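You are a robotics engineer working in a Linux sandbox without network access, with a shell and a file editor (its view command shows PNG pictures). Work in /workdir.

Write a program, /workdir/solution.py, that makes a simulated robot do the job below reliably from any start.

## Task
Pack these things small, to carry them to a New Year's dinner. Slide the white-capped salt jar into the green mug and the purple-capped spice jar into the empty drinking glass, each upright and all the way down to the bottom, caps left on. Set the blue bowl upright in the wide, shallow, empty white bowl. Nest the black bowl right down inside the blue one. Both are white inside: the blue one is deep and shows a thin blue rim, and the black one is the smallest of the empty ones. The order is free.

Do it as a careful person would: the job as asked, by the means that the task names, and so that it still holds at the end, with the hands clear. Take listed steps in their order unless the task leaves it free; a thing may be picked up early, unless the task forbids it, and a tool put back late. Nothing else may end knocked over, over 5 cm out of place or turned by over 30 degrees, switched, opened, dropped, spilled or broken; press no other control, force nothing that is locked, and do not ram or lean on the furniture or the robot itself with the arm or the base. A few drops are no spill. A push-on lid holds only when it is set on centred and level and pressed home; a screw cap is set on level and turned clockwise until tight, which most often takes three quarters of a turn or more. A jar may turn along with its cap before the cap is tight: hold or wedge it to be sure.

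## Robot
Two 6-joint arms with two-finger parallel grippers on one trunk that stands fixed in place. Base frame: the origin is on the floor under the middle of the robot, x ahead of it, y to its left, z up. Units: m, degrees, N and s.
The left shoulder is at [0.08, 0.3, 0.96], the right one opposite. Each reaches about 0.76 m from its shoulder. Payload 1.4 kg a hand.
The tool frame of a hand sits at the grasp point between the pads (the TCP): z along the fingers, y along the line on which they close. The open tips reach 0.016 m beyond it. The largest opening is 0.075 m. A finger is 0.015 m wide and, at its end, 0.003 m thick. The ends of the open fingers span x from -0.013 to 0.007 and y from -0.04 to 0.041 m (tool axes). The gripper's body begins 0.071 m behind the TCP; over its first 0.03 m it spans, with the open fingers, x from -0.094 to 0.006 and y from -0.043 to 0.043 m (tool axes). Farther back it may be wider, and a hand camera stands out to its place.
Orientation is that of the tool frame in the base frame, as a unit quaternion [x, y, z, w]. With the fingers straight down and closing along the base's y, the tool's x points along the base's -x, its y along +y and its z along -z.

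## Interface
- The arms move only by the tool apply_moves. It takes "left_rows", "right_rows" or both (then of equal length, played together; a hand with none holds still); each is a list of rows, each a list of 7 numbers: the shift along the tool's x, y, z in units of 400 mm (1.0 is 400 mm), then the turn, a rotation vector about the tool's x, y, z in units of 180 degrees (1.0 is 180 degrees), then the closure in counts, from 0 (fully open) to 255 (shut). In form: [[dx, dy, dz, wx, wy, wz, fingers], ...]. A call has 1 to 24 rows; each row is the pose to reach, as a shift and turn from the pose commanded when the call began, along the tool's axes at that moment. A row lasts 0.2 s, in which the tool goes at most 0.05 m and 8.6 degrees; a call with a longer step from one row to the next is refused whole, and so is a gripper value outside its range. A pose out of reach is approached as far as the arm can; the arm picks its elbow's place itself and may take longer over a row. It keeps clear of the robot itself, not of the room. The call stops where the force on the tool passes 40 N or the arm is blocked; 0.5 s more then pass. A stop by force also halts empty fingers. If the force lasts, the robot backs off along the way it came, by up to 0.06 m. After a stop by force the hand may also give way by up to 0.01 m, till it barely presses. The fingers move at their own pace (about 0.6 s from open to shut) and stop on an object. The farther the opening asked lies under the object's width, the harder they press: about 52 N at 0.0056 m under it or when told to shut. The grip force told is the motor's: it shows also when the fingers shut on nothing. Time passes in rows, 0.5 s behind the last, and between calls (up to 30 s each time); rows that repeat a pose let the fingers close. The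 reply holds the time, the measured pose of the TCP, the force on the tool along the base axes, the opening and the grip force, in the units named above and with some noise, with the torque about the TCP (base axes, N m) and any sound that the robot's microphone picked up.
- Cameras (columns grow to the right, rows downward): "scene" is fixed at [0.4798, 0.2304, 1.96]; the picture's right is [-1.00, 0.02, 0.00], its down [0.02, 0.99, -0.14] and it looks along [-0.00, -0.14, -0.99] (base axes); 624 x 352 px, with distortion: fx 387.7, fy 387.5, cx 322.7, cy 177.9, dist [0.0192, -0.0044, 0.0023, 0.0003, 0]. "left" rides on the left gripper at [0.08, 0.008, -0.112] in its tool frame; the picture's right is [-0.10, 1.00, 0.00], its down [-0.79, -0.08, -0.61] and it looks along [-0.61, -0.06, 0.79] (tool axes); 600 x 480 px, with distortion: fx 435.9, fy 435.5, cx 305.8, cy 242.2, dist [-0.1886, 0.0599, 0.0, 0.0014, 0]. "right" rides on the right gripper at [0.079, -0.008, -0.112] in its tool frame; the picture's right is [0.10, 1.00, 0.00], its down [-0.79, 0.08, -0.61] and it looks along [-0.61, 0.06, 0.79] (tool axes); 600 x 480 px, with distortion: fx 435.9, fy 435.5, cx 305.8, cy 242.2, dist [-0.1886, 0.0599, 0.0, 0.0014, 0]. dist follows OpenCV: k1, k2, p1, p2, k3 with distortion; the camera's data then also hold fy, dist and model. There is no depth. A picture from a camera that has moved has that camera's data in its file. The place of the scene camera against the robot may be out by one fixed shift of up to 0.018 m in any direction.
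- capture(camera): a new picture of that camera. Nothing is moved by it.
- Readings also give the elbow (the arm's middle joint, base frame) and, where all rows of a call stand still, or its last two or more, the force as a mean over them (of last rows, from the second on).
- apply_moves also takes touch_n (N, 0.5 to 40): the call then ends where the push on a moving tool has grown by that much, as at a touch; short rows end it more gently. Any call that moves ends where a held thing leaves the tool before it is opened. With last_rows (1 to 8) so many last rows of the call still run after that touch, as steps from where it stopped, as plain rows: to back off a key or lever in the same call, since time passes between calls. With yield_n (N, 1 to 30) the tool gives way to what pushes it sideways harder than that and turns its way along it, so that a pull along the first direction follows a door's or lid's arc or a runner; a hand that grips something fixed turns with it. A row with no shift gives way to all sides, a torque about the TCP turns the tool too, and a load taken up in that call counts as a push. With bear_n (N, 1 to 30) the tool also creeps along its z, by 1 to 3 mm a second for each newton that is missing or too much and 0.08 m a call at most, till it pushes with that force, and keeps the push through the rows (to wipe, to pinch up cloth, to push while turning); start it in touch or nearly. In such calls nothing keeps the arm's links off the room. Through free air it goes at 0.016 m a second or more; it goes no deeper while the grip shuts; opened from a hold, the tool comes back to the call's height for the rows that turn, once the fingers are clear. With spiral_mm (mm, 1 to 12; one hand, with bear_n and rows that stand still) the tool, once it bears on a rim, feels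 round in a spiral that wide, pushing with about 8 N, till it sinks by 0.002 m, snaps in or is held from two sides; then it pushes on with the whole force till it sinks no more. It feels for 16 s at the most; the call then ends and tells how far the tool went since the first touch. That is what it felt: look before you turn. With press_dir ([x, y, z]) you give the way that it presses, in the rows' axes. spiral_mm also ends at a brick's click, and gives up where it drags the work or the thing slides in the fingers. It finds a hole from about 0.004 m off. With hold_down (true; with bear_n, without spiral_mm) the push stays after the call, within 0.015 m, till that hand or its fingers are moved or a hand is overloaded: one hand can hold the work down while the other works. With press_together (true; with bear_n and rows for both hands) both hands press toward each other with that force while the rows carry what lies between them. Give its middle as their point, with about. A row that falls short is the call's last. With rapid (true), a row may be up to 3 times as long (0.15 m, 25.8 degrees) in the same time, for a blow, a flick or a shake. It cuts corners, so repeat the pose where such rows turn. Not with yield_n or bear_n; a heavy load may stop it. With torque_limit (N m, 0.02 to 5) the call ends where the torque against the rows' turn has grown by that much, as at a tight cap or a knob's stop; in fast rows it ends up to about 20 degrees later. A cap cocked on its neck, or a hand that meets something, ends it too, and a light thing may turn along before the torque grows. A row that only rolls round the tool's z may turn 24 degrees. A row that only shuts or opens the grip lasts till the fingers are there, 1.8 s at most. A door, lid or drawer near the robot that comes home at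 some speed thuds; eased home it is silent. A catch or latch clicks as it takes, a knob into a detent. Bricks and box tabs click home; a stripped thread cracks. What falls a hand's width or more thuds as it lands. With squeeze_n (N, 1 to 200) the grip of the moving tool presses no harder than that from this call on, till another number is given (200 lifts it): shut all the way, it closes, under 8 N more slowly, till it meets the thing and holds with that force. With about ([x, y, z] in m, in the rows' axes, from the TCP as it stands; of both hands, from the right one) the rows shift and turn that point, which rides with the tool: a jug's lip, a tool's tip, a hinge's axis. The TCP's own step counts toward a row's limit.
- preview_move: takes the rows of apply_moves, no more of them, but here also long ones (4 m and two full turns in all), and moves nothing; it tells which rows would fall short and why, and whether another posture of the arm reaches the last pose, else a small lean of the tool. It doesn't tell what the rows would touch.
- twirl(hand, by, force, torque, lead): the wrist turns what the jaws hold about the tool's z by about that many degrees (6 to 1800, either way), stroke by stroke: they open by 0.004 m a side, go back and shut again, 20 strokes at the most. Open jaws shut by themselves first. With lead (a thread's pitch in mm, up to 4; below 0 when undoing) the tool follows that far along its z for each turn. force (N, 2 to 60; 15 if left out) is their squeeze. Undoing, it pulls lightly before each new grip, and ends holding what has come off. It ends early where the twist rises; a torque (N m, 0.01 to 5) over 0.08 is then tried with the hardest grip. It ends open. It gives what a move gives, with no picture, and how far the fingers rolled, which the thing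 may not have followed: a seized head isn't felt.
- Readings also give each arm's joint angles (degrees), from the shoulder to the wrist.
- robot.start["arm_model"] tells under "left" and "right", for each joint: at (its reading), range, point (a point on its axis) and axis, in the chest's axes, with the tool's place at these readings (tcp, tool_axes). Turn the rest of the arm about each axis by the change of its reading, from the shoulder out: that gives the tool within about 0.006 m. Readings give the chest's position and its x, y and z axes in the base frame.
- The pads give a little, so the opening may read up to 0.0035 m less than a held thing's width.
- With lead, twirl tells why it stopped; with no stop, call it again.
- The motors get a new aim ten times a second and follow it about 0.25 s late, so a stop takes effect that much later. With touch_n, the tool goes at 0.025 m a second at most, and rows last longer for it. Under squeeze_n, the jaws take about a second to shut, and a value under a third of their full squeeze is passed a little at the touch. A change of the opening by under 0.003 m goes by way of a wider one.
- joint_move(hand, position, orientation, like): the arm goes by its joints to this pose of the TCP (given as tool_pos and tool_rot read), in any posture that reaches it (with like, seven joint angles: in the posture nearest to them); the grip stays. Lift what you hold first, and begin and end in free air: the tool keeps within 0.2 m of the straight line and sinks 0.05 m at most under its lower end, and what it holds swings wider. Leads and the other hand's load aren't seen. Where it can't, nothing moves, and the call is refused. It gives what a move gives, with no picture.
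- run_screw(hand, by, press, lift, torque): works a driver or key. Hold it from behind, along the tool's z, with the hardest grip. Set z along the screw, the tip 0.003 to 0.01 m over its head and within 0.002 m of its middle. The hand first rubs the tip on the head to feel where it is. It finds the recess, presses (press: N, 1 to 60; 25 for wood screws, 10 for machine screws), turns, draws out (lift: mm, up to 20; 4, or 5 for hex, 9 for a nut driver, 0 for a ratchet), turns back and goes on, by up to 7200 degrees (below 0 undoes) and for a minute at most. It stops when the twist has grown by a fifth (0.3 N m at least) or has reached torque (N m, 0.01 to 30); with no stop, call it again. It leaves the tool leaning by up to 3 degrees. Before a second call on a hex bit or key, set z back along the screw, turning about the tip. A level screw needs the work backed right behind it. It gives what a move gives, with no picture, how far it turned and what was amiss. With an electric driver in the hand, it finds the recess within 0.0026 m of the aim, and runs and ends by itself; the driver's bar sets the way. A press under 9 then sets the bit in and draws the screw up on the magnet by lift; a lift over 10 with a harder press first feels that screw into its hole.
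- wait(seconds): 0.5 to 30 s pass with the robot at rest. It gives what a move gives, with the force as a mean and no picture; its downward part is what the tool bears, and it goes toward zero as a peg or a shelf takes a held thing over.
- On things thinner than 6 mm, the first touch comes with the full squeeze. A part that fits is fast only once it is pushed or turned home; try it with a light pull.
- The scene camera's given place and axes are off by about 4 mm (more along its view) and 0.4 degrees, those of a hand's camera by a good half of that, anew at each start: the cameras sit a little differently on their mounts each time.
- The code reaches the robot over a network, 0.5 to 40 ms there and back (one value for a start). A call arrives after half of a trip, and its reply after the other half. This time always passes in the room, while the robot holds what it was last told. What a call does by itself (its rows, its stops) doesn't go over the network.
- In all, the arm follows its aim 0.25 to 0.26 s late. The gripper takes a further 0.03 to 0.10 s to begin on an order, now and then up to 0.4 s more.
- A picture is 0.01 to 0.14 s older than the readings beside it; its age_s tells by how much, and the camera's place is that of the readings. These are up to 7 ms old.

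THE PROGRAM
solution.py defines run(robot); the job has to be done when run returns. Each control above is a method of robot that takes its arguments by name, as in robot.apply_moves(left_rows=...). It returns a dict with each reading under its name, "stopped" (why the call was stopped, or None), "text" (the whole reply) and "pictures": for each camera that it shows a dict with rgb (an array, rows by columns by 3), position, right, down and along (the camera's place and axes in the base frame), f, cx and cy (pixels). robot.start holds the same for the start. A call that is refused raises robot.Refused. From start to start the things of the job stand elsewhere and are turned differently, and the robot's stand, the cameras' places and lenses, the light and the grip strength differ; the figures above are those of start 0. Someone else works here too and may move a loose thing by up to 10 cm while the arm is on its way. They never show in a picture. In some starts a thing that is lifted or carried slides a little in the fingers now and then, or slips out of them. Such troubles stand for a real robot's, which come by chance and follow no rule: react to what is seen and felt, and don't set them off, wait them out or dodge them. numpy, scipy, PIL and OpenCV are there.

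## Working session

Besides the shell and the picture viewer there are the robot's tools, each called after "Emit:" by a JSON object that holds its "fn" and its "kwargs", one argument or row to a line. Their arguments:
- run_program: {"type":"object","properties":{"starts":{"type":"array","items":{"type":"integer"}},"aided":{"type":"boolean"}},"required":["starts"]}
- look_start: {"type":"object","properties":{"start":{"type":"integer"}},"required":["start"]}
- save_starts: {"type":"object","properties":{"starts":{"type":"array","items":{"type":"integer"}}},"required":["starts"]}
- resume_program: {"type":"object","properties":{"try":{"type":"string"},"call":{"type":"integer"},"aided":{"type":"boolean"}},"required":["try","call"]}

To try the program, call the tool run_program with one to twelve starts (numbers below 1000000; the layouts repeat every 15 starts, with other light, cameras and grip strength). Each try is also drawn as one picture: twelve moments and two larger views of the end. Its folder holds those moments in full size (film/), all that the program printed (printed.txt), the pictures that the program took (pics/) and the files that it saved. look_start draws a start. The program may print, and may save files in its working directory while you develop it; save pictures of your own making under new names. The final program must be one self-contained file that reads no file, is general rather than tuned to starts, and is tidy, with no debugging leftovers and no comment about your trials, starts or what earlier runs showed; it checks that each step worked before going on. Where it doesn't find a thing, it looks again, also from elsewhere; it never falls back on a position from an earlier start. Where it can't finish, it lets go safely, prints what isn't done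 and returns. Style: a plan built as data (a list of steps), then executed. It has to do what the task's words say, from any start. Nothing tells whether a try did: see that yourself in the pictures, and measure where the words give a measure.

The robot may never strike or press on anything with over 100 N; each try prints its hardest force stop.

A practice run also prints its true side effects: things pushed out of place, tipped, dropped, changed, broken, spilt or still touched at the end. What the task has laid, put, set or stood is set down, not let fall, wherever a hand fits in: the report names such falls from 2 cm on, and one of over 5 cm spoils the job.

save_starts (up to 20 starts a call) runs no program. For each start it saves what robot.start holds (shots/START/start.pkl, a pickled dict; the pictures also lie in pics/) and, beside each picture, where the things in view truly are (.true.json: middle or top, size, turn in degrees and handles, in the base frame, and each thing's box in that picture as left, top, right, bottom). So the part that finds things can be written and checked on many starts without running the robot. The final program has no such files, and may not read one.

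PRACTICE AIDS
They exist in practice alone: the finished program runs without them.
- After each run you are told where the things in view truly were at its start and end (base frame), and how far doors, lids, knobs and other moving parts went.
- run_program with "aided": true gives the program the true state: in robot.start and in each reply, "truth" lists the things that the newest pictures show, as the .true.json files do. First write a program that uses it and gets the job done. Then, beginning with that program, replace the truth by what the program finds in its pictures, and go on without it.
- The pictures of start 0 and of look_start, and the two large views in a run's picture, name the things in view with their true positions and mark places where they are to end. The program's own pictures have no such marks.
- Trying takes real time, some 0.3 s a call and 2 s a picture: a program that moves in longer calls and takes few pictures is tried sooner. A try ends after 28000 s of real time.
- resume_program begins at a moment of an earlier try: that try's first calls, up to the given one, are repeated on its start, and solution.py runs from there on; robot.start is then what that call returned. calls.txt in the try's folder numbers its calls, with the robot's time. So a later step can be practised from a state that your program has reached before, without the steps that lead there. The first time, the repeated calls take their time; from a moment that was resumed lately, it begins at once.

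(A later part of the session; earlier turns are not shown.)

```bash
cd /workdir; wc -l src/*.py; cat src/p6_job.py
```

```text
   214 src/p1_base.py
   619 src/p2_vision.py
   274 src/p3_hand.py
   312 src/p4_room.py
   332 src/p5_plan.py
   403 src/p6_job.py
  2154 total


# ------------------------------------------------------------------ skills

CARRYING_SPEED = 0.12
FREE_SPEED = 0.2
# How far a lifted thing may turn in the fingers and still be safe to carry.
MOST_DROOP = np.radians(12)


def rise(hand):
    """Brings a hand up from in front of the counter, keeping back from its edge."""
    back = hand.pose.shifted([-0.03, 0, 0.02])
    hand.through(back, back.shifted(0.115 * UP), speed=FREE_SPEED)
    place = np.array([0.33, hand.pose.p[1], 1.16])
    hand.follow(hand.path_by_joints(Pose(place, tool_axes(hand.bearing(place), np.radians(32)))), FREE_SPEED)


def parking(hand):
    """A pose beside the counter's working area, out of the scene camera's way."""
    return Pose(np.array([0.22, 0.46 * hand.outward, 1.16]), tool_axes(hand.outward * np.pi / 4, np.pi / 4))


def travel(room, hand, goal, gap=0.035):
    hand.follow(route(room, hand, goal, gap), CARRYING_SPEED if hand.held else FREE_SPEED)


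def park(room, hand):
    if not hand.pose.near(parking(hand), 0.04):
        travel(room, hand, parking(hand))


def step_back(room, hand):
    """Brings a hand out of a narrow place after a trouble; parks it if it is empty, or else looks at its load."""
    for _ in range(4):
        try:
            if not hand.held:
                hand.set_opening(min(hand.opening + 0.015, FULL_OPENING))
            hand.back_out()
            if hand.held:
                room.look(hand)
            else:
                park(room, hand)
                hand.set_opening(FULL_OPENING)
            return
        except SETBACKS:
            hand.way_out = [hand.drawn_back()]
    raise Trouble(f"the {hand.side} arm doesn't get free")


@contextmanager
def guarded(room, hand):
    """Ends what the hand does at a setback, and has it step back."""
    try:
        yield
    except SETBACKS as setback:
        print(setback)
        step_back(room, hand)


def go_to_view(room, hand, point, pitch, roll=0, swerve=0):
    """Brings a hand to where its camera sees the point, with angles in degrees; tells whether it could."""
    pose = viewpoint(room, hand, point, *np.radians([pitch, hand.outward * roll, hand.outward * swerve]))
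    if pose:
        with guarded(room, hand):
            travel(room, hand, pose)
            hand.play(np.zeros((2, 6)))
            return True
    return False


# What each hand looks at to find its errors: the nearest of some things, with pitch, roll and swerve.
SURVEY = [(("blue", "black"), 25, 0, 0), (("white",), 30, 80, 0), (("salt", "spice"), 50, 0, 20),
          (("mug",), 55, 0, -20), (("white",), 30, -80, 0), (("white",), 40, 0, 0)]


def survey(room):
    """Takes pictures of the things with both hands."""
    shots = []
    for hand in room.hands:
        for names, *angles in SURVEY:
            things = [room.things[name] for name in names if name in room.things] or room.things.values()
            thing = min(things, key=lambda thing: np.linalg.norm(thing.foot - hand.chain.base))
            if go_to_view(room, hand, thing.middle, *angles):
                shots.append(room.shoot(hand))
        step_back(room, hand)
    return shots


def get_ready(room):
    """Finds the things, and the errors of arms and cameras."""
    for hand in room.hands:
        rise(hand)
        hand.follow(hand.path_by_joints(parking(hand)), FREE_SPEED)
    for _ in range(3):
        room.find_things()
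        if not room.unseen:
            break
    if len(room.things) < 3:
        raise Trouble("too few of the things are in view")
    room.calibrate(survey(room))


def lookouts(room, name):
    """Points to look at, with pitch, roll and swerve: a thing's likeliest place, and then the whole counter."""
    for angles in [(40 if SHAPES[name].floor else 48, 0, 0), (30, 0, 30), (30, 0, -30)] * (name in room.things):
        yield room.things[name].middle, *angles
    for aside in (0.0, 0.3, -0.3):
        yield np.array([0.6, aside, COUNTER + 0.04]), 35, 0, 0


def seek(room, name):
    """Looks for a thing from above and through the hands' cameras till its pose is sure."""
    above = room.shoot().view
    for point, *angles in lookouts(room, name):
        for hand in sorted(room.hands, key=lambda hand: np.linalg.norm(point - hand.chain.base)):
            if name in room.unseen and go_to_view(room, hand, point, *angles):
                room.look(hand)
                room.find_again(name, [above, room.views[1]], point)
                step_back(room, hand)


def watch(room, hand, thing):
    """Looks, and gives up the plan if anything has moved or slid, or the watched thing isn't at its place."""
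    moved = room.look(hand, thing)
    if hand.dangles:
        raise Trouble(f"the {hand.held.shape.label} has swung down in the fingers")
    for name in moved:
        raise Trouble(f"the {SHAPES[name].label} has moved")
    if thing and thing.name in room.unseen:
        room.find_again(thing.name, room.views, thing.foot)
        raise Trouble(f"the {thing.shape.label} isn't at its place")


def line_up(room, hand, watched, plan):
    """Brings the hand to the top of a way down that is planned anew after each look; returns the way."""
    path = route(room, hand, plan().poses.at(0), 0.02)
    far = np.flatnonzero(np.linalg.norm(path.p - path.p[-1], axis=1) > 0.1)
    if len(far) > 5:
        hand.follow(path.at(slice(far[-1] + 1)), CARRYING_SPEED if hand.held else FREE_SPEED)
        watch(room, hand, watched)
    for looks in range(4):
        way = plan(staying=looks > 0)
        if way.merit < TIGHT / 3:
            raise Trouble(f"the {hand.side} hand has no room")
        if looks and hand.pose.near(way.poses.at(0), 0.005):
            break
        if not hand.pose.near(way.poses.at(0), 0.02):
            travel(room, hand, way.poses.at(0), 0.02)
        hand.settle(way.poses.at(0), 0.004)
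        watch(room, hand, watched)
    return way.poses


def descend(hand, poses):
    """Goes down through poses in short steps, and gives up where the hand is held back."""
    steps = straight([hand.pose, *poses], 0.022, np.radians(8))
    for index in range(1, len(steps.p)):
        hand.way_out.insert(0, steps.at(index - 1))
        for _ in range(2):
            hand.through(steps.at(index), speed=0.04)
            if hand.pose.p[2] < steps.p[index, 2] + 0.011:
                break
        else:
            raise Trouble(f"the {hand.side} hand is held back on its way down")


def pick(room, hand, thing, hold):
    """Takes hold of a thing and lifts it a little; puts it back if it has slid in the fingers."""
    container = room.container_of(thing)
    way = line_up(room, hand, thing, partial(way_down, room, hand, hold, thing, container, True))
    relative = thing.pose.inverse().times(way.at(3))
    hand.set_opening(picking_opening(thing, container))
    descend(hand, [way.at(2)])
    watch(room, hand, thing)
    grasp = thing.pose.times(relative).shifted(thing.grip_rise * thing.axis)
    descend(hand, [grasp])
    hand.settle(grasp, 0.003)
    watch(room, hand, thing)
    grip = room.views[-1].pose.times(hand.mount.inverse()).inverse().times(thing.pose)
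    if thing.is_jar:
        hand.imprint = Imprint(room.views[-1], thing)
        grip = between_pads(grip)
    hand.empty_sag = hand.sag
    hand.set_opening(0.0, squeeze_n=50)
    low, high = GRASPS[thing.name].widths
    if not low < hand.opening < high:
        thing.grip_rise = min(thing.grip_rise + 0.002, 0.004) if hand.opening >= high else 0.0
        raise Trouble(f"the fingers haven't taken the {thing.shape.label} well")
    hand.held, hand.grip, before = thing, grip, copy(thing)
    hand.way_out = [way.at(2), way.at(1)] + [way.at(0)] * bool(container)
    hand.back_out()
    room.look(hand)
    if np.linalg.norm(turn_between(grip.R, hand.grip.R)) > MOST_DROOP and not before.has_fallen:
        print(f"the {thing.shape.label} has slid in the fingers")
        place(room, hand, before, container)


def between_pads(grip):
    """A jar's pose in tool axes once the closing fingers have centred it."""
    axis = grip.R[:, 2]
    gripped = grip.p - axis * dot(axis, grip.p)
    return grip.turned_about(gripped, turn_onto(axis, unit(axis * [1, 0, 1]))).shifted(gripped * [0, -1, 0])


def let_go(hand):
    """Opens the fingers just enough, and draws them off the thing."""
    thing, dangled, hand.held = hand.held, hand.dangles, None
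    hand.set_opening(GRASPS[thing.name].release)
    if dangled:
        hand.way_out = [backed_off(hand.pose)]
    elif not thing.is_jar:
        outward, slope = unit(flat(hand.pose.p - thing.foot)), wall_slope(thing)
        along_the_wall = np.cos(slope) * UP + np.sin(slope) * outward
        hand.way_out = [hand.pose.shifted((GRASPS[thing.name].depth + 0.025) * along_the_wall - 0.002 * outward)]
    hand.back_out()
    hand.set_opening(FULL_OPENING)


def roll_down(room, hand):
    """Stands a bowl that dangles from the fingers on a good spot of the counter nearby."""
    way, spot = best_roll(room, hand)
    travel(room, hand, way.at(0), 0.015)
    hand.settle(way.at(0), 0.004)
    hand.through(*map(way.at, range(1, len(way.p) - 1)), speed=0.04, unloading=True)
    hand.through(hand.pose, speed=0.025, unloading=True)
    hand.held.pose = Pose(spot, np.eye(3))
    let_go(hand)


def place(room, hand, rest, container):
    """Sets the held thing down in a container, or else on the counter in the pose of rest."""
    thing = hand.held

    def plan(staying=False):
        if container:
            rest.pose = Pose(floor_of(container), np.eye(3))
        elif not room.is_free(rest):
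            raise Trouble(f"the place for the {thing.shape.label} is taken")
        return way_down(room, hand, hand.grip.inverse(), rest, container, staying=staying)

    if gaps_at(room, hand, hand.pose) < 0:
        hand.through(hand.drawn_back())
    if hand.dangles:
        return roll_down(room, hand)
    way = line_up(room, hand, container and (room.container_of(container) or container), plan)
    descend(hand, [way.at(1), way.at(2), way.at(3).shifted(0.012 * UP)])
    hand.set_down(way.at(3))
    thing.pose = Pose(flat(thing.foot) + rest.foot[2] * UP, rest.pose.R)
    let_go(hand)


def put_aside(room, hand):
    """Sets the held thing down on the free spot that the hand reaches best."""
    rests = [Thing.standing(hand.held.name, spot) for spot in room.free_spots(hand.held)]
    if rests:
        place(room, hand, max(rests, key=lambda rest: way_down(room, hand, hand.grip.inverse(), rest).merit), None)


def give_up(room, hand):
    """Lowers the held thing onto whatever is under it, and lets it go."""
    thing, start = hand.held, hand.pose
    height = thing.pose.to_base(thing.skin())[:, 2].min() - COUNTER
    with suppress(Trouble):
        hand.play(np.linspace(0, 1, 9)[1:, None] * np.r_[-height * start.R[2], 0, 0, 0], touch_n=8)
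    hand.way_out = [start]
    if hand.held:
        let_go(hand)


def transfer(room, thing, move):
    """Makes a move, and ends with the hand empty and parked whatever comes of it."""
    hand = move.hand
    with guarded(room, hand):
        pick(room, hand, thing, move.hold)
    to_goal = partial(place, rest=move.rest, container=move.container)
    for action in [to_goal] * 3 + [put_aside] * 2 + [give_up]:
        if hand.held:
            with guarded(room, hand):
                action(room, hand)
    room.unseen.add(thing.name)
    step_back(room, hand)


def tip_back(room, bowl, hand, axes):
    """Tips a bowl that lies on its side back onto its foot, with these tool axes."""
    with guarded(room, hand):
        way = line_up(room, hand, bowl, lambda staying=False: tipping_way(room, hand, bowl, axes))
        hand.set_opening(0.004)
        descend(hand, [way.at(1)])
        hand.settle(way.at(1))
        hand.way_out = [way.at(3)]
        hand.through(way.at(2), speed=0.03)
        bowl.pose = righted(bowl).pose
    room.unseen.add(bowl.name)
    step_back(room, hand)


def draw_by_brim(hand, way):
    """Comes down a pulling way, pinches the white bowl's brim, draws it along and lets it go."""
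    hand.set_opening(BRIM_OPENING)
    descend(hand, [way.at(1)])
    hand.settle(way.at(1))
    hand.way_out = [way.at(4), way.at(5)]
    hand.settle(way.at(2))
    hand.empty_sag = hand.sag
    hand.set_opening(0.0, squeeze_n=30)
    hand.through(way.at(3), speed=0.025)
    hand.settle(way.at(3), 0.004)
    hand.through(hand.pose, speed=0.025, unloading=True)
    hand.set_opening(BRIM_OPENING)


def pull(room, hand, axes):
    """Pulls the white bowl a little along the counter, with these tool axes, and sees how far it has come."""
    bowl = room.things["white"]
    with guarded(room, hand):
        way = line_up(room, hand, bowl, lambda staying=False: pulling_way(room, hand, bowl, axes))
        before = bowl.foot
        with guarded(room, hand):
            draw_by_brim(hand, way)
            bowl.pose = bowl.pose.shifted(way.p[3] - way.p[2])
        room.unseen.add(bowl.name)
        step_back(room, hand)
        seek(room, bowl.name)
        room.leeway -= np.linalg.norm(bowl.foot - before)


# ----------------------------------------------------------------- the job

# A step puts a thing into a container; it may have to wait for another step.
Step = namedtuple("Step", "thing container after")
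BLUE_IN_WHITE = Step("blue", "white", None)
PLAN = [
    Step("spice", "glass", None),
    BLUE_IN_WHITE,
    Step("black", "blue", BLUE_IN_WHITE),
    Step("salt", "mug", None),
]
PASSES = 3
ATTEMPTS = 5


def things_of(room, step):
    """The step's thing and container, which are sought if need be; None for one that isn't found."""
    for name in (step.container, step.thing):
        if name in room.unseen:
            seek(room, name)
    return [None if name in room.unseen else room.things[name] for name in (step.thing, step.container)]


def is_done(room, step):
    thing, container = things_of(room, step)
    return bool(thing and container and room.container_of(thing) is container
                and thing.tilt < np.radians(8) and thing.foot[2] < floor_of(container)[2] + 0.008)


def carry_out(room, step):
    """Works at a step till it is done; where no way is left, its thing is to be looked at afresh."""
    for _ in range(ATTEMPTS):
        if is_done(room, step) or {step.thing, step.container} & room.unseen:
            return
        thing, container = things_of(room, step)
        if set(room.contents(container)) - {thing}:
            return
        move = next_move(room, thing, container)
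        if move.merit >= TIGHT:
            transfer(room, thing, move)
            room.look()
        elif grip := helpful_tip(room, thing):
            tip_back(room, thing, *grip)
        elif grip := helpful_pull(room, thing, container):
            pull(room, *grip)
        elif thing.is_jar and not container.is_too_far:
            container.is_too_far = True
        else:
            room.unseen.add(thing.name)
            return


def withdraw(room):
    """Lets go of whatever is still held, and takes that hand out of the way."""
    for hand in room.hands:
        if hand.held:
            with suppress(*SETBACKS):
                give_up(room, hand)
                step_back(room, hand)


def run(robot):
    room = Room(robot)
    open_steps = PLAN
    try:
        get_ready(room)
        for step in PLAN * PASSES:
            if not step.after or is_done(room, step.after):
                carry_out(room, step)
        open_steps = [step for step in PLAN if not is_done(room, step)]
    except SETBACKS as setback:
        print(f"Giving up: {setback}")
        withdraw(room)
    for step in open_steps:
        print(f"Not done: the {SHAPES[step.thing].label} isn't seen in the {SHAPES[step.container].label}.")
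```

```bash
cd /workdir; cat src/p3_hand.py; cat src/p4_room.py
```

```text
# ------------------------------------------------------------------- hands

def along_lines(corners, spacing):
    """Evenly spaced rows between one corner and the next; the first three columns are places."""
    corners = np.array(corners, float)
    return np.vstack([np.linspace(a, b, int(np.linalg.norm(b[:3] - a[:3]) / spacing) + 2)
                      for a, b in zip(corners, corners[1:])])


# A finger's edges from tip to root, as (x, distance behind the pad's face, z) in tool axes.
FINGER_FRONT = [(.007, 0, .016), (.007, 0, -.06)]
FINGER_OUTSIDE = [(.007, .0024, .016), (.007, .007, -.011), (.007, .0237, -.052)]
FINGER_BACK = [(-.005, 0, .016), (-.05, .003, -.029), (-.08, .003, -.06)]

# The rest of a hand, as lines of balls (x, y, z, radius) in tool axes.
HAND_LINES = [
    [(.085, -.006, -.118, .015), (.085, .006, -.118, .015)],
    [(.07, 0, -.115, .008), (.01, 0, -.115, .008)],
    [(.004, -.045, -.073, .002), (.004, .045, -.073, .002), (-.092, .045, -.073, .002),
     (-.092, -.045, -.073, .002), (.004, -.045, -.073, .002), (.004, -.05, -.1, .002),
     (.004, .05, -.1, .002), (-.092, .05, -.1, .002), (-.092, -.05, -.1, .002)],
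    [(-.043, 0, -.12, .036), (-.043, 0, -.24, .04)],
]
LINK_RADIUS = 0.042
# How far friction lets each joint trail its command, to either side.
PLAY = np.radians([0.2, 0.5, 0.35, 0.35, 0.3, 0.2])
# How far each joint gives way under a kilogram at a lever of a metre.
GIVE = np.array([0.0, 0.14, 0.17, 1.2, 1.2, 1.2])
CUBE = np.array([(x, y, z) for x in (-1, 1) for y in (-1, 1) for z in (-1, 1)])

# How far the fingers reach down a cap or a bowl's wall, the range of openings that a good grip has,
# an opening that frees the thing, one with which to take it out of a container, and its mass in kg.
Grasp = namedtuple("Grasp", "depth widths release narrow mass")
GRASPS = {
    "blue": Grasp(.037, (.0025, .02), .04, .05, .42),
    "black": Grasp(.018, (.0015, .008), .013, .026, .29),
    "salt": Grasp(.013, (.046, .058), .06, .07, .13),
    "spice": Grasp(.015, (.032, .044), .046, .06, .07),
}


def finger_edge(corners, opening, side):
    return np.array(corners) * [1, side, 1] + [0, side * opening / 2, 0]


def finger_points(opening, side, spacing):
    return np.vstack([along_lines(finger_edge(corners, opening, side), spacing)
                      for corners in (FINGER_FRONT, FINGER_OUTSIDE, FINGER_BACK)])


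def both_fingers(opening, spacing):
    return np.vstack([finger_points(opening, side, spacing) for side in (1, -1)])


class Fingers:
    """The outline of a hand's own open fingers, in tool axes."""

    pose = Pose(np.zeros(3), np.eye(3))

    def samples(self, view):
        for side in (1, -1):
            for corners, inward in ((FINGER_OUTSIDE, -side), (FINGER_BACK[:2], side)):
                line = finger_edge(corners, FULL_OPENING, side)
                for a, b in zip(line, line[1:]):
                    points = a + np.linspace(0.15, 0.85, 20)[:, None] * (b - a)
                    yield Samples(DARK, points, unit(b - a) + 0 * points, [0, inward, 0] + 0 * points)


def eased(count):
    """Shares of a way, one for each row, that begin and end gently."""
    steps = np.minimum(np.minimum(np.arange(count) + 1, count - np.arange(count)), 3)
    return np.cumsum(steps) / steps.sum()


class Hand:
    """One arm with its gripper and camera.

    Its poses are real ones. They differ from the readings by errors: six joint offsets, a shift
    of the arm's base, and a shift and a turn of the hand. The joints are soft: they trail their
    command by lead, through friction, and by sag, through load.
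    """

    def __init__(self, robot, side):
        self.robot, self.side = robot, side
        self.outward = 1 if side == "left" else -1
        self.chain = Chain(robot.start["arm_model"][side], np.array(robot.start["chest position"]))
        self.errors = np.zeros(15)
        self.note(robot.start)
        self.mount = self.reading.inverse().times(View(robot.start["pictures"][side]).pose)
        self.lead = self.sag = self.empty_sag = np.zeros(6)
        self.closure = 0
        # The held thing, its pose in tool axes, and the look of a jar when it was taken.
        self.held = self.grip = self.imprint = None
        # The poses by which the hand gets out of a narrow place.
        self.way_out = []

    def note(self, reply):
        self.reading = Pose(np.array(reply[self.side + "_tool_pos"]),
                            Rotation.from_quat(reply[self.side + "_tool_rot"]).as_matrix())
        self.opening = reply[self.side + "_grip_width"]

    def pose_at(self, angles):
        """The real pose at which the joints read these angles."""
        pose = self.chain.place(angles + self.errors[:6])[0]
        return pose.shifted(self.errors[6:9]).times(Pose(self.errors[9:12], turn(self.errors[12:])))

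    def real(self, reading):
        return self.pose_at(self.chain.joints(reading)[0])

    def on_chain(self, pose):
        """A real pose without the errors of base and hand."""
        return pose.shifted(-self.errors[6:9]).times(Pose(self.errors[9:12], turn(self.errors[12:])).inverse())

    def angles(self, pose, bend=0.0):
        """What the joints read at a real pose."""
        return self.chain.joints(self.on_chain(pose), bend)[0] - self.errors[:6]

    def path_by_joints(self, goal):
        start, end = self.angles(self.pose), self.angles(goal)
        return self.pose_at(np.linspace(start, end, int(np.abs(end - start).max() / 0.03) + 21))

    def spare(self, poses):
        """What is left of the arm's reach at these poses."""
        return self.chain.spare(self.on_chain(poses), self.errors[:6])

    def strain(self, poses, thing, hold):
        """How far from the hand its command must be, at the worst of some poses, to bear a thing by this hold."""
        angles = self.angles(poses)
        _, points, axes = self.chain.place(angles + self.errors[:6])
        middles = poses.times(hold.inverse()).to_base(thing.height / 2 * UP[None])
        sag = GIVE * GRASPS[thing.name].mass * np.cross(axes, middles - points)[..., 2]
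        return np.linalg.norm(self.chain.place(angles + sag)[0].p - poses.p, axis=-1).max()

    def reaches(self, path):
        """Whether the arm can follow a close row of poses without a jump of its joints."""
        steps = np.diff(self.angles(path), axis=0)
        return np.abs(steps).max() < 0.6 and self.spare(path).min() > min(0, self.spare(self.pose) - 0.001)

    @property
    def pose(self):
        return self.real(self.reading)

    @property
    def dangles(self):
        """Whether a held bowl has swung down, so that the pads no longer lie along its wall."""
        return bool(self.held) and not self.held.is_jar and abs(self.grip.R[1, 2]) > 0.92

    def error_slopes(self, reading):
        """How the camera's pose at this reading changes with each of the errors."""
        pose, points, axes = self.chain.place(self.chain.joints(reading)[0] + self.errors[:6])
        camera = pose.times(self.mount).p
        return np.hstack([swing(camera, points, axes), slide(np.eye(3)),
                          slide(pose.R.T), swing(camera, pose.p, pose.R.T)])

    def bearing(self, point):
        return heading_of(point - self.chain.base)

    def drawn_back(self):
        """A pose a little above the present one and nearer to the shoulder."""
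        return self.pose.shifted(0.035 * UP - 0.015 * level(self.bearing(self.pose.p)))

    def balls(self, poses):
        """Centres and radii of balls that stand for hand and forearm, without the fingers."""
        hand = np.vstack([along_lines(line, 0.03) for line in HAND_LINES])
        joints = self.chain.place(self.chain.joints(poses)[0])[1]
        forearm = [joints[..., 3, :] + share * (joints[..., 2, :] - joints[..., 3, :]) for share in (0, 0.25)]
        return (np.concatenate([poses.to_base(hand[:, :3]), np.stack(forearm, -2)], -2),
                np.r_[hand[:, 3], [LINK_RADIUS] * len(forearm)])

    def cover(self, view, own=False):
        """Leaves out of a view what this arm covers; own tells that it is the hand's own view."""
        pose = self.pose
        for side in (1, -1):
            view.hide(pose.to_base(finger_points(self.opening, side, 0.01)), 6 if own else 2)
        if own:
            view.free[int(0.76 * len(view.free)):] = 0
            return
        lines = [along_lines(line, 1.0) for line in HAND_LINES]
        parts = [(pose.to_base(line[:, :3]), line[:, 3].max() + 0.004) for line in lines]
        _, joints, axes = self.chain.place(self.chain.joints(pose)[0])
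        parts += [(joints[index:index + 2], LINK_RADIUS) for index in range(4)]
        parts.append((joints[4:5] + 0.055 * axes[4], 0.035))
        for centres, radius in parts:
            view.hide((centres[:, None] + radius * CUBE).reshape(-1, 3), 2)

    def play(self, rows, **options):
        """Sends rows of (shift, turn) in the tool's axes.

        A stop puts the command where the arm is, and a loaded arm then sinks below that.
        """
        rows = [[*(row[:3] / 0.4), *(row[3:] / np.pi), self.closure] for row in rows]
        try:
            reply = self.robot.apply_moves(**{self.side + "_rows": rows}, **options)
        except self.robot.Refused as refusal:
            raise Trouble(f"the {self.side} arm's move was refused: {refusal}") from refusal
        before = self.chain.joints(self.reading)[0]
        self.note(reply)
        stop, thing = reply["stopped"], self.held
        if thing:
            thing.pose = self.pose.times(self.grip)
            if self.opening < GRASPS[thing.name].widths[0] or "left the tool" in str(stop):
                stop = f"the {thing.shape.label} has slipped out"
                thing.pose, self.held = Pose(flat(thing.foot) + COUNTER * UP, np.eye(3)), None
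        if stop:
            sunk = (before - self.chain.joints(self.reading)[0]) * bool(self.held)
            self.lead, self.sag = np.zeros(6), np.clip(sunk, np.minimum(self.sag, 0), np.maximum(self.sag, 0))
            self.way_out = self.way_out or [self.drawn_back()]
            raise Trouble(f"{self.side} arm: {stop}")

    def commands(self, path, sag):
        """The poses to command for a path, along which the joints' sag changes to this one."""
        angles = self.angles(row_of([self.pose, path.at(slice(1, None))]))
        leads = [self.lead]
        for step in np.diff(angles, axis=0):
            leads.append(np.clip(leads[-1] + 4 * step, -PLAY, PLAY))
        return self.chain.place(angles + leads + np.linspace(self.sag, sag, len(angles)))[0]

    def follow(self, path, speed, unloading=False):
        """Goes along a close row of poses, which begins where the hand is, at about this speed.

        When unloading, the arm ceases on the way to bear its load. A bowl is carried in short legs,
        to feel soon when it pries the fingers apart.
        """
        if not self.reaches(path):
            raise Trouble(f"the {self.side} arm doesn't reach")
        sag = self.empty_sag if unloading else self.sag
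        aims = self.commands(path, sag)
        twists = aims.at(slice(-1)).twist_to(aims.at(slice(1, None)))
        rows = np.maximum(np.linalg.norm(twists[:, :3], axis=1) / 0.2 / speed,
                          np.linalg.norm(twists[:, 3:], axis=1) / np.radians(min(7.5, 1 + 35 * speed)))
        marks = np.r_[0, np.cumsum(rows + 1e-6)]
        feeling = self.held and not self.held.is_jar and not unloading
        calls = int(marks[-1] / (0.05 / 0.2 / speed if feeling else 21)) + 1
        start, widest = aims.at(0), self.opening + 0.002 if feeling else np.inf
        for part in range(calls):
            length = marks[-1] / calls
            places = np.interp(length * (part + eased(int(length) + 3)), marks, np.arange(len(marks)))
            index = np.minimum(places.astype(int), len(twists) - 1)
            poses = aims.at(index).twisted((places - index)[:, None] * twists[index])
            shifts = start.twist_to(poses)
            self.play(np.hstack([shifts[:, :3] @ start.R, shifts[:, 3:] @ start.R]))
            start = poses.at(-1)
            trail = self.chain.joints(start)[0] - self.chain.joints(self.reading)[0]
            self.lead = np.clip(trail - sag, -PLAY, PLAY)
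            self.sag = trail - self.lead
            if self.opening > widest:
                raise Trouble(f"the {self.held.shape.label} has pried the fingers apart")

    def through(self, *poses, speed=0.06, unloading=False):
        self.follow(straight([self.pose, *poses]), speed, unloading)

    def settle(self, goal, within=0.0025):
        """Goes to a goal in free air, and corrects for the soft joints."""
        for _ in range(3):
            if not self.pose.near(goal, within):
                self.through(goal)

    def set_down(self, goal):
        """Lowers what the hand holds onto a support, and takes the strain out of the arm."""
        self.through(goal.shifted(-0.005 * UP), speed=0.025, unloading=True)
        self.through(self.pose, speed=0.025, unloading=True)

    def back_out(self):
        """Leaves a narrow place by the way it came."""
        poses, self.way_out = self.way_out, []
        if poses:
            self.through(*poses, speed=0.05)
            self.settle(poses[-1], 0.006)

    def set_opening(self, opening, **options):
        self.closure = float(np.clip(255 * (1 - opening / FULL_OPENING), 0, 255))
        self.play(np.zeros((2, 6)), **options)


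# ---------------------------------------------------------------- the room

JOB_THINGS = ("white", "blue", "black", "salt", "spice", "mug", "glass")
# Of things that look alike, the one beside this neighbour is meant.
NEIGHBOURS = {"glass": "spice", "pepper": "salt"}

# How uncertain the scene camera and a hand's errors are at first, and from one pose to the next.
SCENE_SPREAD = spread(.011, .011, .011, .008, .008, .008)
FIRST_ERRORS = spread(*[.035] * 6, *[.008] * 3, *[.002] * 3, *[.004] * 3)
LATER_ERRORS = spread(*[.003] * 6, *[.001] * 3, *[.0003] * 3, *[.001] * 3)
SINGLE_VIEW = spread(.0012, .0012, .0012, .003, .003, .003)
MOUNT_SPREAD = spread(.002, .002, .002, .003, .003, .003)

# How far a thing may be from where it was thought to be.
SETTLED = spread(.0015, .0015, .0005, .002, .002, .001)
IN_CONTAINER = spread(.002, .002, .0002, .004, .004, .0002)
ON_ITS_SIDE = spread(.01, .01, .0005, .002, .002, .2)
FALLEN = spread(.003, .003, .002, .02, .02, .02)
# How far a held thing may have slid and turned; y is the closing direction and z its own axis.
JAR_SLACK = np.array([.0012, .001, .003, .015, .02, .08])
BOWL_SLACK = np.array([.003, .003, .003, .08, .08, .08])
# How far a bowl swings down once the fingers have only the edge of its rim.
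DANGLE = np.radians(52)

# A view with the hand that took it (None for the scene camera) and that hand's reading.
Shot = namedtuple("Shot", "view hand reading")


def floor_of(container):
    return container.foot + container.shape.floor * UP


def shift_all(things, shift):
    for thing in things:
        thing.pose = thing.pose.shifted(shift)


class Room:
    """The hands, the things on the counter, and the cameras that tell where they are."""

    def __init__(self, robot):
        self.robot = robot
        self.hands = [Hand(robot, side) for side in ("left", "right")]
        self.scene_pose = View(robot.start["pictures"]["scene"]).pose
        self.things = {}
        self.handle = None
        self.edge = None
        self.first_places = []
        # How much farther the white bowl may be pulled out of the way.
        self.leeway = 0.038
        # The views of the latest look, and the names of the things whose place isn't sure.
        self.views = []
        self.unseen = set()

    def shoot(self, hand=None):
        """A new picture from a hand's camera or the scene camera."""
        camera = hand.side if hand else "scene"
        view = View(self.robot.capture(camera=camera)["pictures"][camera])
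        view.pose = view.guess = hand.pose.times(hand.mount) if hand else self.scene_pose
        for other in self.hands:
            other.cover(view, own=other is hand)
        view.solids = [thing for name, thing in self.things.items() if name not in {"glass", *self.unseen}]
        return Shot(view, hand, hand and hand.reading)

    def adjust(self, shots, scene_spread, error_spread, things, thing_spreads, reaches):
        """Fits the things, the scene camera's pose and the hands' errors to the shots."""
        prior = block_diag(scene_spread, error_spread, error_spread)
        slopes = np.zeros((len(shots), 6, len(prior)))
        for slope, (view, hand, reading) in zip(slopes, shots):
            if hand:
                first = 6 + len(hand.errors) * self.hands.index(hand)
                slope[:, first:first + len(hand.errors)] = hand.error_slopes(reading)
                view.guess = hand.real(reading).times(hand.mount)
            else:
                slope[:, :6] = np.eye(6)
                view.guess = self.scene_pose
        slopes = np.vstack(slopes)
        views = [shot.view for shot in shots]
        own = block_diag(*[SINGLE_VIEW if shot.hand else STILL for shot in shots])
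        view_spread = slopes @ prior @ slopes.T + own
        fit(views, view_spread, things, thing_spreads, reaches)
        twists = np.concatenate([view.guess.twist_to(view.pose) for view in views])
        change = prior @ slopes.T @ np.linalg.solve(view_spread, twists)
        self.scene_pose = self.scene_pose.twisted(change[:6])
        for hand, part in zip(self.hands, np.split(change[6:], 2)):
            hand.errors += part

    def find_things(self):
        """Finds the things in a scene picture."""
        self.things = {}
        view = self.shoot().view
        for name in JOB_THINGS + ("pepper",):
            neighbour = self.things.get(NEIGHBOURS.get(name))
            for thing in sightings(view, name, self.things.values(), neighbour and neighbour.foot)[:1]:
                self.things[name] = thing
        self.unseen = set(JOB_THINGS) - set(self.things)
        self.find_handle(view)
        if self.things:
            self.edge = counter_edge(view, list(self.things.values()))

    def find_handle(self, view):
        if "mug" in self.things:
            self.handle = handle_of(view, self.things["mug"])

    def fit_mount(self, hand, views):
        """Finds how the hand's camera sits from the outline of its open fingers."""
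        bare = [copy(view) for view in views]
        for view in bare:
            view.free, view.solids = np.ones_like(view.free), []
            view.pose = view.guess = hand.mount
        shared = np.kron(np.ones((len(bare),) * 2), MOUNT_SPREAD) + np.kron(np.eye(len(bare)), STILL)
        fit(bare, shared, [Fingers()], [STILL], (14, 8, 4, 3))
        hand.mount = bare[0].pose

    def calibrate(self, shots):
        """Finds the errors of arms and scene camera from shots of the things as they stand."""
        scene = self.shoot()
        moved = self.track(scene.view)
        things = [thing for name, thing in self.things.items() if name in JOB_THINGS and name not in moved]
        shots = [scene] + shots
        for hand in self.hands:
            self.fit_mount(hand, [shot.view for shot in shots if shot.hand is hand])
        for view, hand, reading in shots:
            if hand:
                view.guess = hand.real(reading).times(hand.mount)
                aim_roughly(view, things)
                fit([view], spread(.015, .015, .015, .06, .06, .06), things, [STILL] * len(things), (12, 8, 6, 4))
        for reaches in ((6, 4, 3), (3, 2, 2)):
            self.adjust(shots, SCENE_SPREAD, FIRST_ERRORS, things, [ON_COUNTER] * len(things), reaches)
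        rest = [thing for thing in self.things.values() if thing not in things]
        scene.view.guess = scene.view.pose
        fit([scene.view], STILL, rest, [ON_COUNTER] * len(rest), (8, 5, 3, 2))
        self.find_handle(scene.view)
        self.edge = counter_edge(scene.view, list(self.things.values()))
        self.first_places = [copy(thing) for thing in things]
        self.unseen |= {thing.name for thing in things
                        if not any(shot.view.support(thing).confirms for shot in shots[1:])}

    def loose_things(self):
        held = [hand.held for hand in self.hands]
        return [thing for thing in self.things.values() if thing not in held]

    def seen_things(self):
        return [thing for thing in self.loose_things() if thing.name not in self.unseen]

    def container_of(self, thing):
        """The innermost other thing whose hollow holds this one."""
        return min((other for other in self.seen_things() if other.holds(thing)),
                   key=lambda other: other.radius, default=None)

    def contents(self, container):
        return [thing for thing in self.seen_things() if self.container_of(thing) is container]

    def upright_guesses(self, views, name, near):
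        """Where a thing may stand, on the counter or in another one."""
        last = self.things.get(name)
        others = [other for other in self.seen_things() if other is not last and not (last and last.holds(other))]
        return ([thing for view in views for thing in sightings(view, name, others, near)]
                + [Thing.standing(name, floor_of(other)) for other in others if other.has_room_for(name)])

    def follow_thing(self, view, thing):
        """Puts a thing and its contents at a nearby place on the counter where the view shows them clearly better."""
        pile = [thing] + [other for other in self.seen_things() if thing.holds(other)]
        others = [other for other in self.seen_things() if other not in pile]
        support = view.support(*pile)
        for part in pile:
            for place in [part] + sightings(view, part.name, others, part.foot):
                guess = Thing.standing(part.name, flat(place.foot) + part.foot[2] * UP)
                fit([view], STILL, [guess], [ON_COUNTER], (5, 3, 2))
                shift = flat(guess.foot - part.foot)
                shift_all(pile, shift)
                if np.linalg.norm(shift) < 0.15 and view.support(*pile).beats(support):
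                    return
                shift_all(pile, -shift)

    def track(self, view):
        """Follows the things that stand on the counter in a scene view; returns the names of those that have moved."""
        moved = set()
        for thing in self.seen_things():
            if not (thing.has_fallen or self.container_of(thing) or view.support(thing).confirms):
                before = thing.foot
                self.follow_thing(view, thing)
                if np.linalg.norm(thing.foot - before) > 0.01:
                    moved.add(thing.name)
        if "mug" in moved:
            self.find_handle(view)
        return moved

    def resting_poses(self, views, guess):
        """The ways, as things with a weight, in which a thing that was fitted freely may really rest."""
        container = self.container_of(guess)
        base = floor_of(container)[2] if container else COUNTER
        off_base = abs(guess.foot[2] - base)
        if guess.tilt < np.radians(12) and off_base < 0.012:
            upright = Thing.standing(guess.name, flat(guess.top) + base * UP)
            fit(views, block_diag(STILL, STILL), [upright], [ON_COUNTER], (6, 4, 3))
            yield 1.3, upright
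        if guess.lies:
            lying = Thing.lying(guess.name, flat(guess.middle) + COUNTER * UP, heading_of(guess.axis))
            fit(views, block_diag(STILL, STILL), [lying], [ON_ITS_SIDE], (8, 6, 4, 3))
            yield 1.3, lying
        sunk = guess.pose.to_base(guess.skin())[:, 2].min() < COUNTER - 0.007
        if (guess.has_fallen or off_base > 0.007) and not sunk:
            yield 1.0, guess

    def find_again(self, name, views, near):
        """Searches a scene view and a hand's view for a thing in any pose; it stays unseen unless both show it."""
        guesses = self.upright_guesses(views, name, near) + (fallen_things(views[0], name, near) * (name in GRASPS))
        guesses += [copy(self.things[name])] if name in self.things else []
        for guess in guesses:
            refine(views, guess)
        options = [(weight * evidence(views, thing), thing)
                   for guess in guesses for weight, thing in self.resting_poses(views, guess)
                   if not any(other.is_pierced_by(thing) for other in self.seen_things())]
        merit, best = max(options, key=itemgetter(0), default=(0, None))
        if merit > 0:
            self.things.setdefault(name, best).pose = best.pose
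        if merit > 20 and views[1].support(best).found >= 12:
            self.unseen.discard(name)
            if name == "mug":
                self.find_handle(views[0])

    def find_grip(self, hand):
        """Finds from the latest views how the held thing lies in the hand; a bowl may have swung down by its rim."""
        thing, tool = hand.held, hand.pose
        tries = [(thing.pose, 1), (thing.pose, 3)]
        if not thing.is_jar:
            hinge = unit(np.cross(tool.p - thing.top, thing.axis))
            tries.append((thing.pose.turned_about(tool.p, turn(DANGLE * hinge)), 3))
        for pose, widen in tries:
            guess = Thing(thing.name, pose)
            if thing.is_jar:
                score, slack, enough = partial(hand.imprint.likeness, self.views[-1]), JAR_SLACK, 0.7
            else:
                score, slack, enough = edge_score(self.views, guess), BOWL_SLACK, 0.4
            anchor = Pose(tool.p, axes_of(np.cross(tool.R[:, 1], guess.axis), tool.R[:, 1], guess.axis))
            found, merit = search(score, anchor, pose, widen * slack, 0.03 * widen)
            if merit > enough or widen == 1:
                axes = found.R if thing.is_jar else turn_onto(guess.axis, found.R[:, 2]) @ pose.R
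                thing.pose = Pose(found.p, axes)
            if merit > enough:
                break
        hand.grip = tool.inverse().times(thing.pose)

    def look(self, hand=None, watched=None):
        """Brings the things up to date from the scene camera, and with a hand's camera that hand too.

        A hand's view may put only the watched thing in doubt. Returns the names of those that have moved.
        """
        shots = [self.shoot()] + ([self.shoot(hand)] if hand else [])
        self.views = [shot.view for shot in shots]
        if hand and hand.held:
            self.find_grip(hand)
        moved = self.track(self.views[0])
        things = self.seen_things()
        packed = STILL if hand and hand.held else IN_CONTAINER
        spreads = [FALLEN if thing.has_fallen else packed if self.container_of(thing) else SETTLED for thing in things]
        self.adjust(shots, STILL, LATER_ERRORS, things, spreads, (10, 6, 4, 3) if hand else (3, 2))
        if hand and hand.held:
            hand.held.pose = hand.pose.times(hand.grip)
        for thing in things:
            supports = [view.support(thing) for view in self.views]
            if (thing is watched or not hand) and supports[-1].denies and not supports[0].confirms:
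                self.unseen.add(thing.name)
        return moved

    def obstacles(self):
        return list(self.things.values()) + ([self.handle] if self.handle else [])

    def clearance(self, points, radii, leave_out):
        """The least gap, over the last axis but one, between balls and the counter or a thing."""
        above, before = points[..., 2] - COUNTER, self.edge - points[..., 0]
        gaps = np.where((above > 0) & (before > 0), np.hypot(above, before), np.maximum(above, before)) - radii
        for thing in self.obstacles():
            if thing.name not in leave_out:
                reach = np.hypot(thing.radius, thing.height / 2) + radii + 0.05
                near = np.linalg.norm(points - thing.middle, axis=-1) < reach
                gaps[near] = np.minimum(gaps[near], thing.distance(points[near]) - (radii + 0 * gaps)[near])
        return np.minimum(gaps.min(-1), 0.05)

    def hand_clearance(self, hand, poses, opening, absent=(), touched=()):
        """The hand's least gap at each pose; its fingers may come near what is touched."""
        return np.minimum(self.clearance(*hand.balls(poses), absent),
                          self.clearance(poses.to_base(both_fingers(opening, 0.025)), 0.0, (*absent, *touched)))

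    def is_free(self, thing, gap=0.02, touched=()):
        """Whether a thing would keep this gap to the others, but for those that it may touch."""
        skin = thing.pose.to_base(thing.skin())
        return all(min(other.distance(skin).min(), other.distance(thing.middle)) > gap
                   for other in self.obstacles() if other.name not in (thing.name, *touched))

    def free_spots(self, thing):
        """Places on the counter where a thing once stood, and where there is room for this one."""
        spots = []
        for place in self.first_places:
            spots += [place.foot] * (place.name == thing.name)
            for ahead in np.arange(self.edge + thing.shape.outline[0][0] + 0.025, place.foot[0] + 0.06, 0.045):
                row = np.array([[ahead, place.foot[1] + aside, COUNTER] for aside in (-0.045, 0.0, 0.045)])
                spots += list(row[np.linalg.norm(row - place.foot, axis=1) < place.radius + 0.01])
        return [spot for spot in spots if self.is_free(Thing.standing(thing.name, spot))]

    @contextmanager
    def supposing(self, things):
        """Has the room hold these things for a while in place of the real ones."""
        real = self.things
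        self.things = {**real, **{thing.name: thing for thing in things}}
        try:
            yield
        finally:
            self.things = real
```

```bash
cd /workdir; ls runs/052_start229/pics | grep png | sed -n 30,75p | tr '\n' ' '; sed -n 105,152p runs/052_start229/calls.txt | cut -c1-200
```

```text
091_scene.png 092_left.png 110_scene.png 111_scene.png 114_scene.png 115_left.png 121_scene.png 122_right.png 124_scene.png 125_right.png 129_scene.png 130_right.png 133_scene.png 134_right.png 141_scene.png 142_right.png 144_scene.png 145_right.png 149_scene.png 150_right.png 157_scene.png 158_right.png 159_scene.png 160_right.png 164_scene.png 165_right.png 166_scene.png 167_right.png 185_scene.png 186_scene.png 189_scene.png 190_right.png 196_scene.png 197_left.png 200_scene.png 201_left.png 203_scene.png 204_left.png 208_scene.png 209_left.png 212_scene.png 213_left.png 219_scene.png 220_left.png 225_scene.png 226_left.png 105 155.1 s capture
106 155.2 s capture
107 156.3 s apply_moves
108 157.9 s apply_moves
109 159.4 s apply_moves
110 159.5 s capture
111 159.5 s capture
112 161.3 s apply_moves
113 162.6 s apply_moves
114 162.7 s capture
115 162.7 s capture
116 165.5 s apply_moves
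117 167.6 s apply_moves
118 169.1 s apply_moves
119 170.7 s apply_moves
120 172.0 s apply_moves
121 172.1 s capture
122 172.1 s capture
123 174.4 s apply_moves
124 174.4 s capture
125 174.4 s capture
126 176.5 s apply_moves
127 178.1 s apply_moves
128 179.6 s apply_moves
129 179.6 s capture
130 179.7 s capture
131 181.4 s apply_moves
132 182.8 s apply_moves
133 184.1 s apply_moves
134 185.5 s apply_moves
135 186.6 s apply_moves
136 187.8 s apply_moves
137 187.8 s capture
138 187.8 s capture
139 188.7 s capture
140 188.8 s capture
141 191.0 s apply_moves
142 192.5 s apply_moves
143 193.9 s apply_moves
144 193.9 s capture
145 194.0 s capture
146 194.8 s capture
147 194.8 s capture
148 198.1 s apply_moves
149 199.4 s apply_moves
150 200.9 s apply_moves
151 202.4 s apply_moves
152 203.8 s apply_moves
```

```bash
cd /workdir; python3 - <<'E'
from PIL import Image, ImageDraw
d='runs/052_start229/pics/'
pairs=[('133_scene','134_right'),('141_scene','142_right'),('144_scene','145_right'),('149_scene','150_right'),('157_scene','158_right'),('164_scene','165_right')]
W=Image.new('RGB',(3*624,2*(352+400)))
for i,(a,b) in enumerate(pairs):
    x,y=(i%3)*624,(i//3)*752
    s=Image.open(d+a+'.png').convert('RGB').crop((200,100,512,276)).resize((624,352))
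    W.paste(s,(x,y)); W.paste(Image.open(d+b+'.png').convert('RGB').resize((500,400)),(x,y+352))
    ImageDraw.Draw(W).text((x+5,y+5),a,fill='red')
W.save('/tmp/m.png')
E
```

```text
(no output)
```

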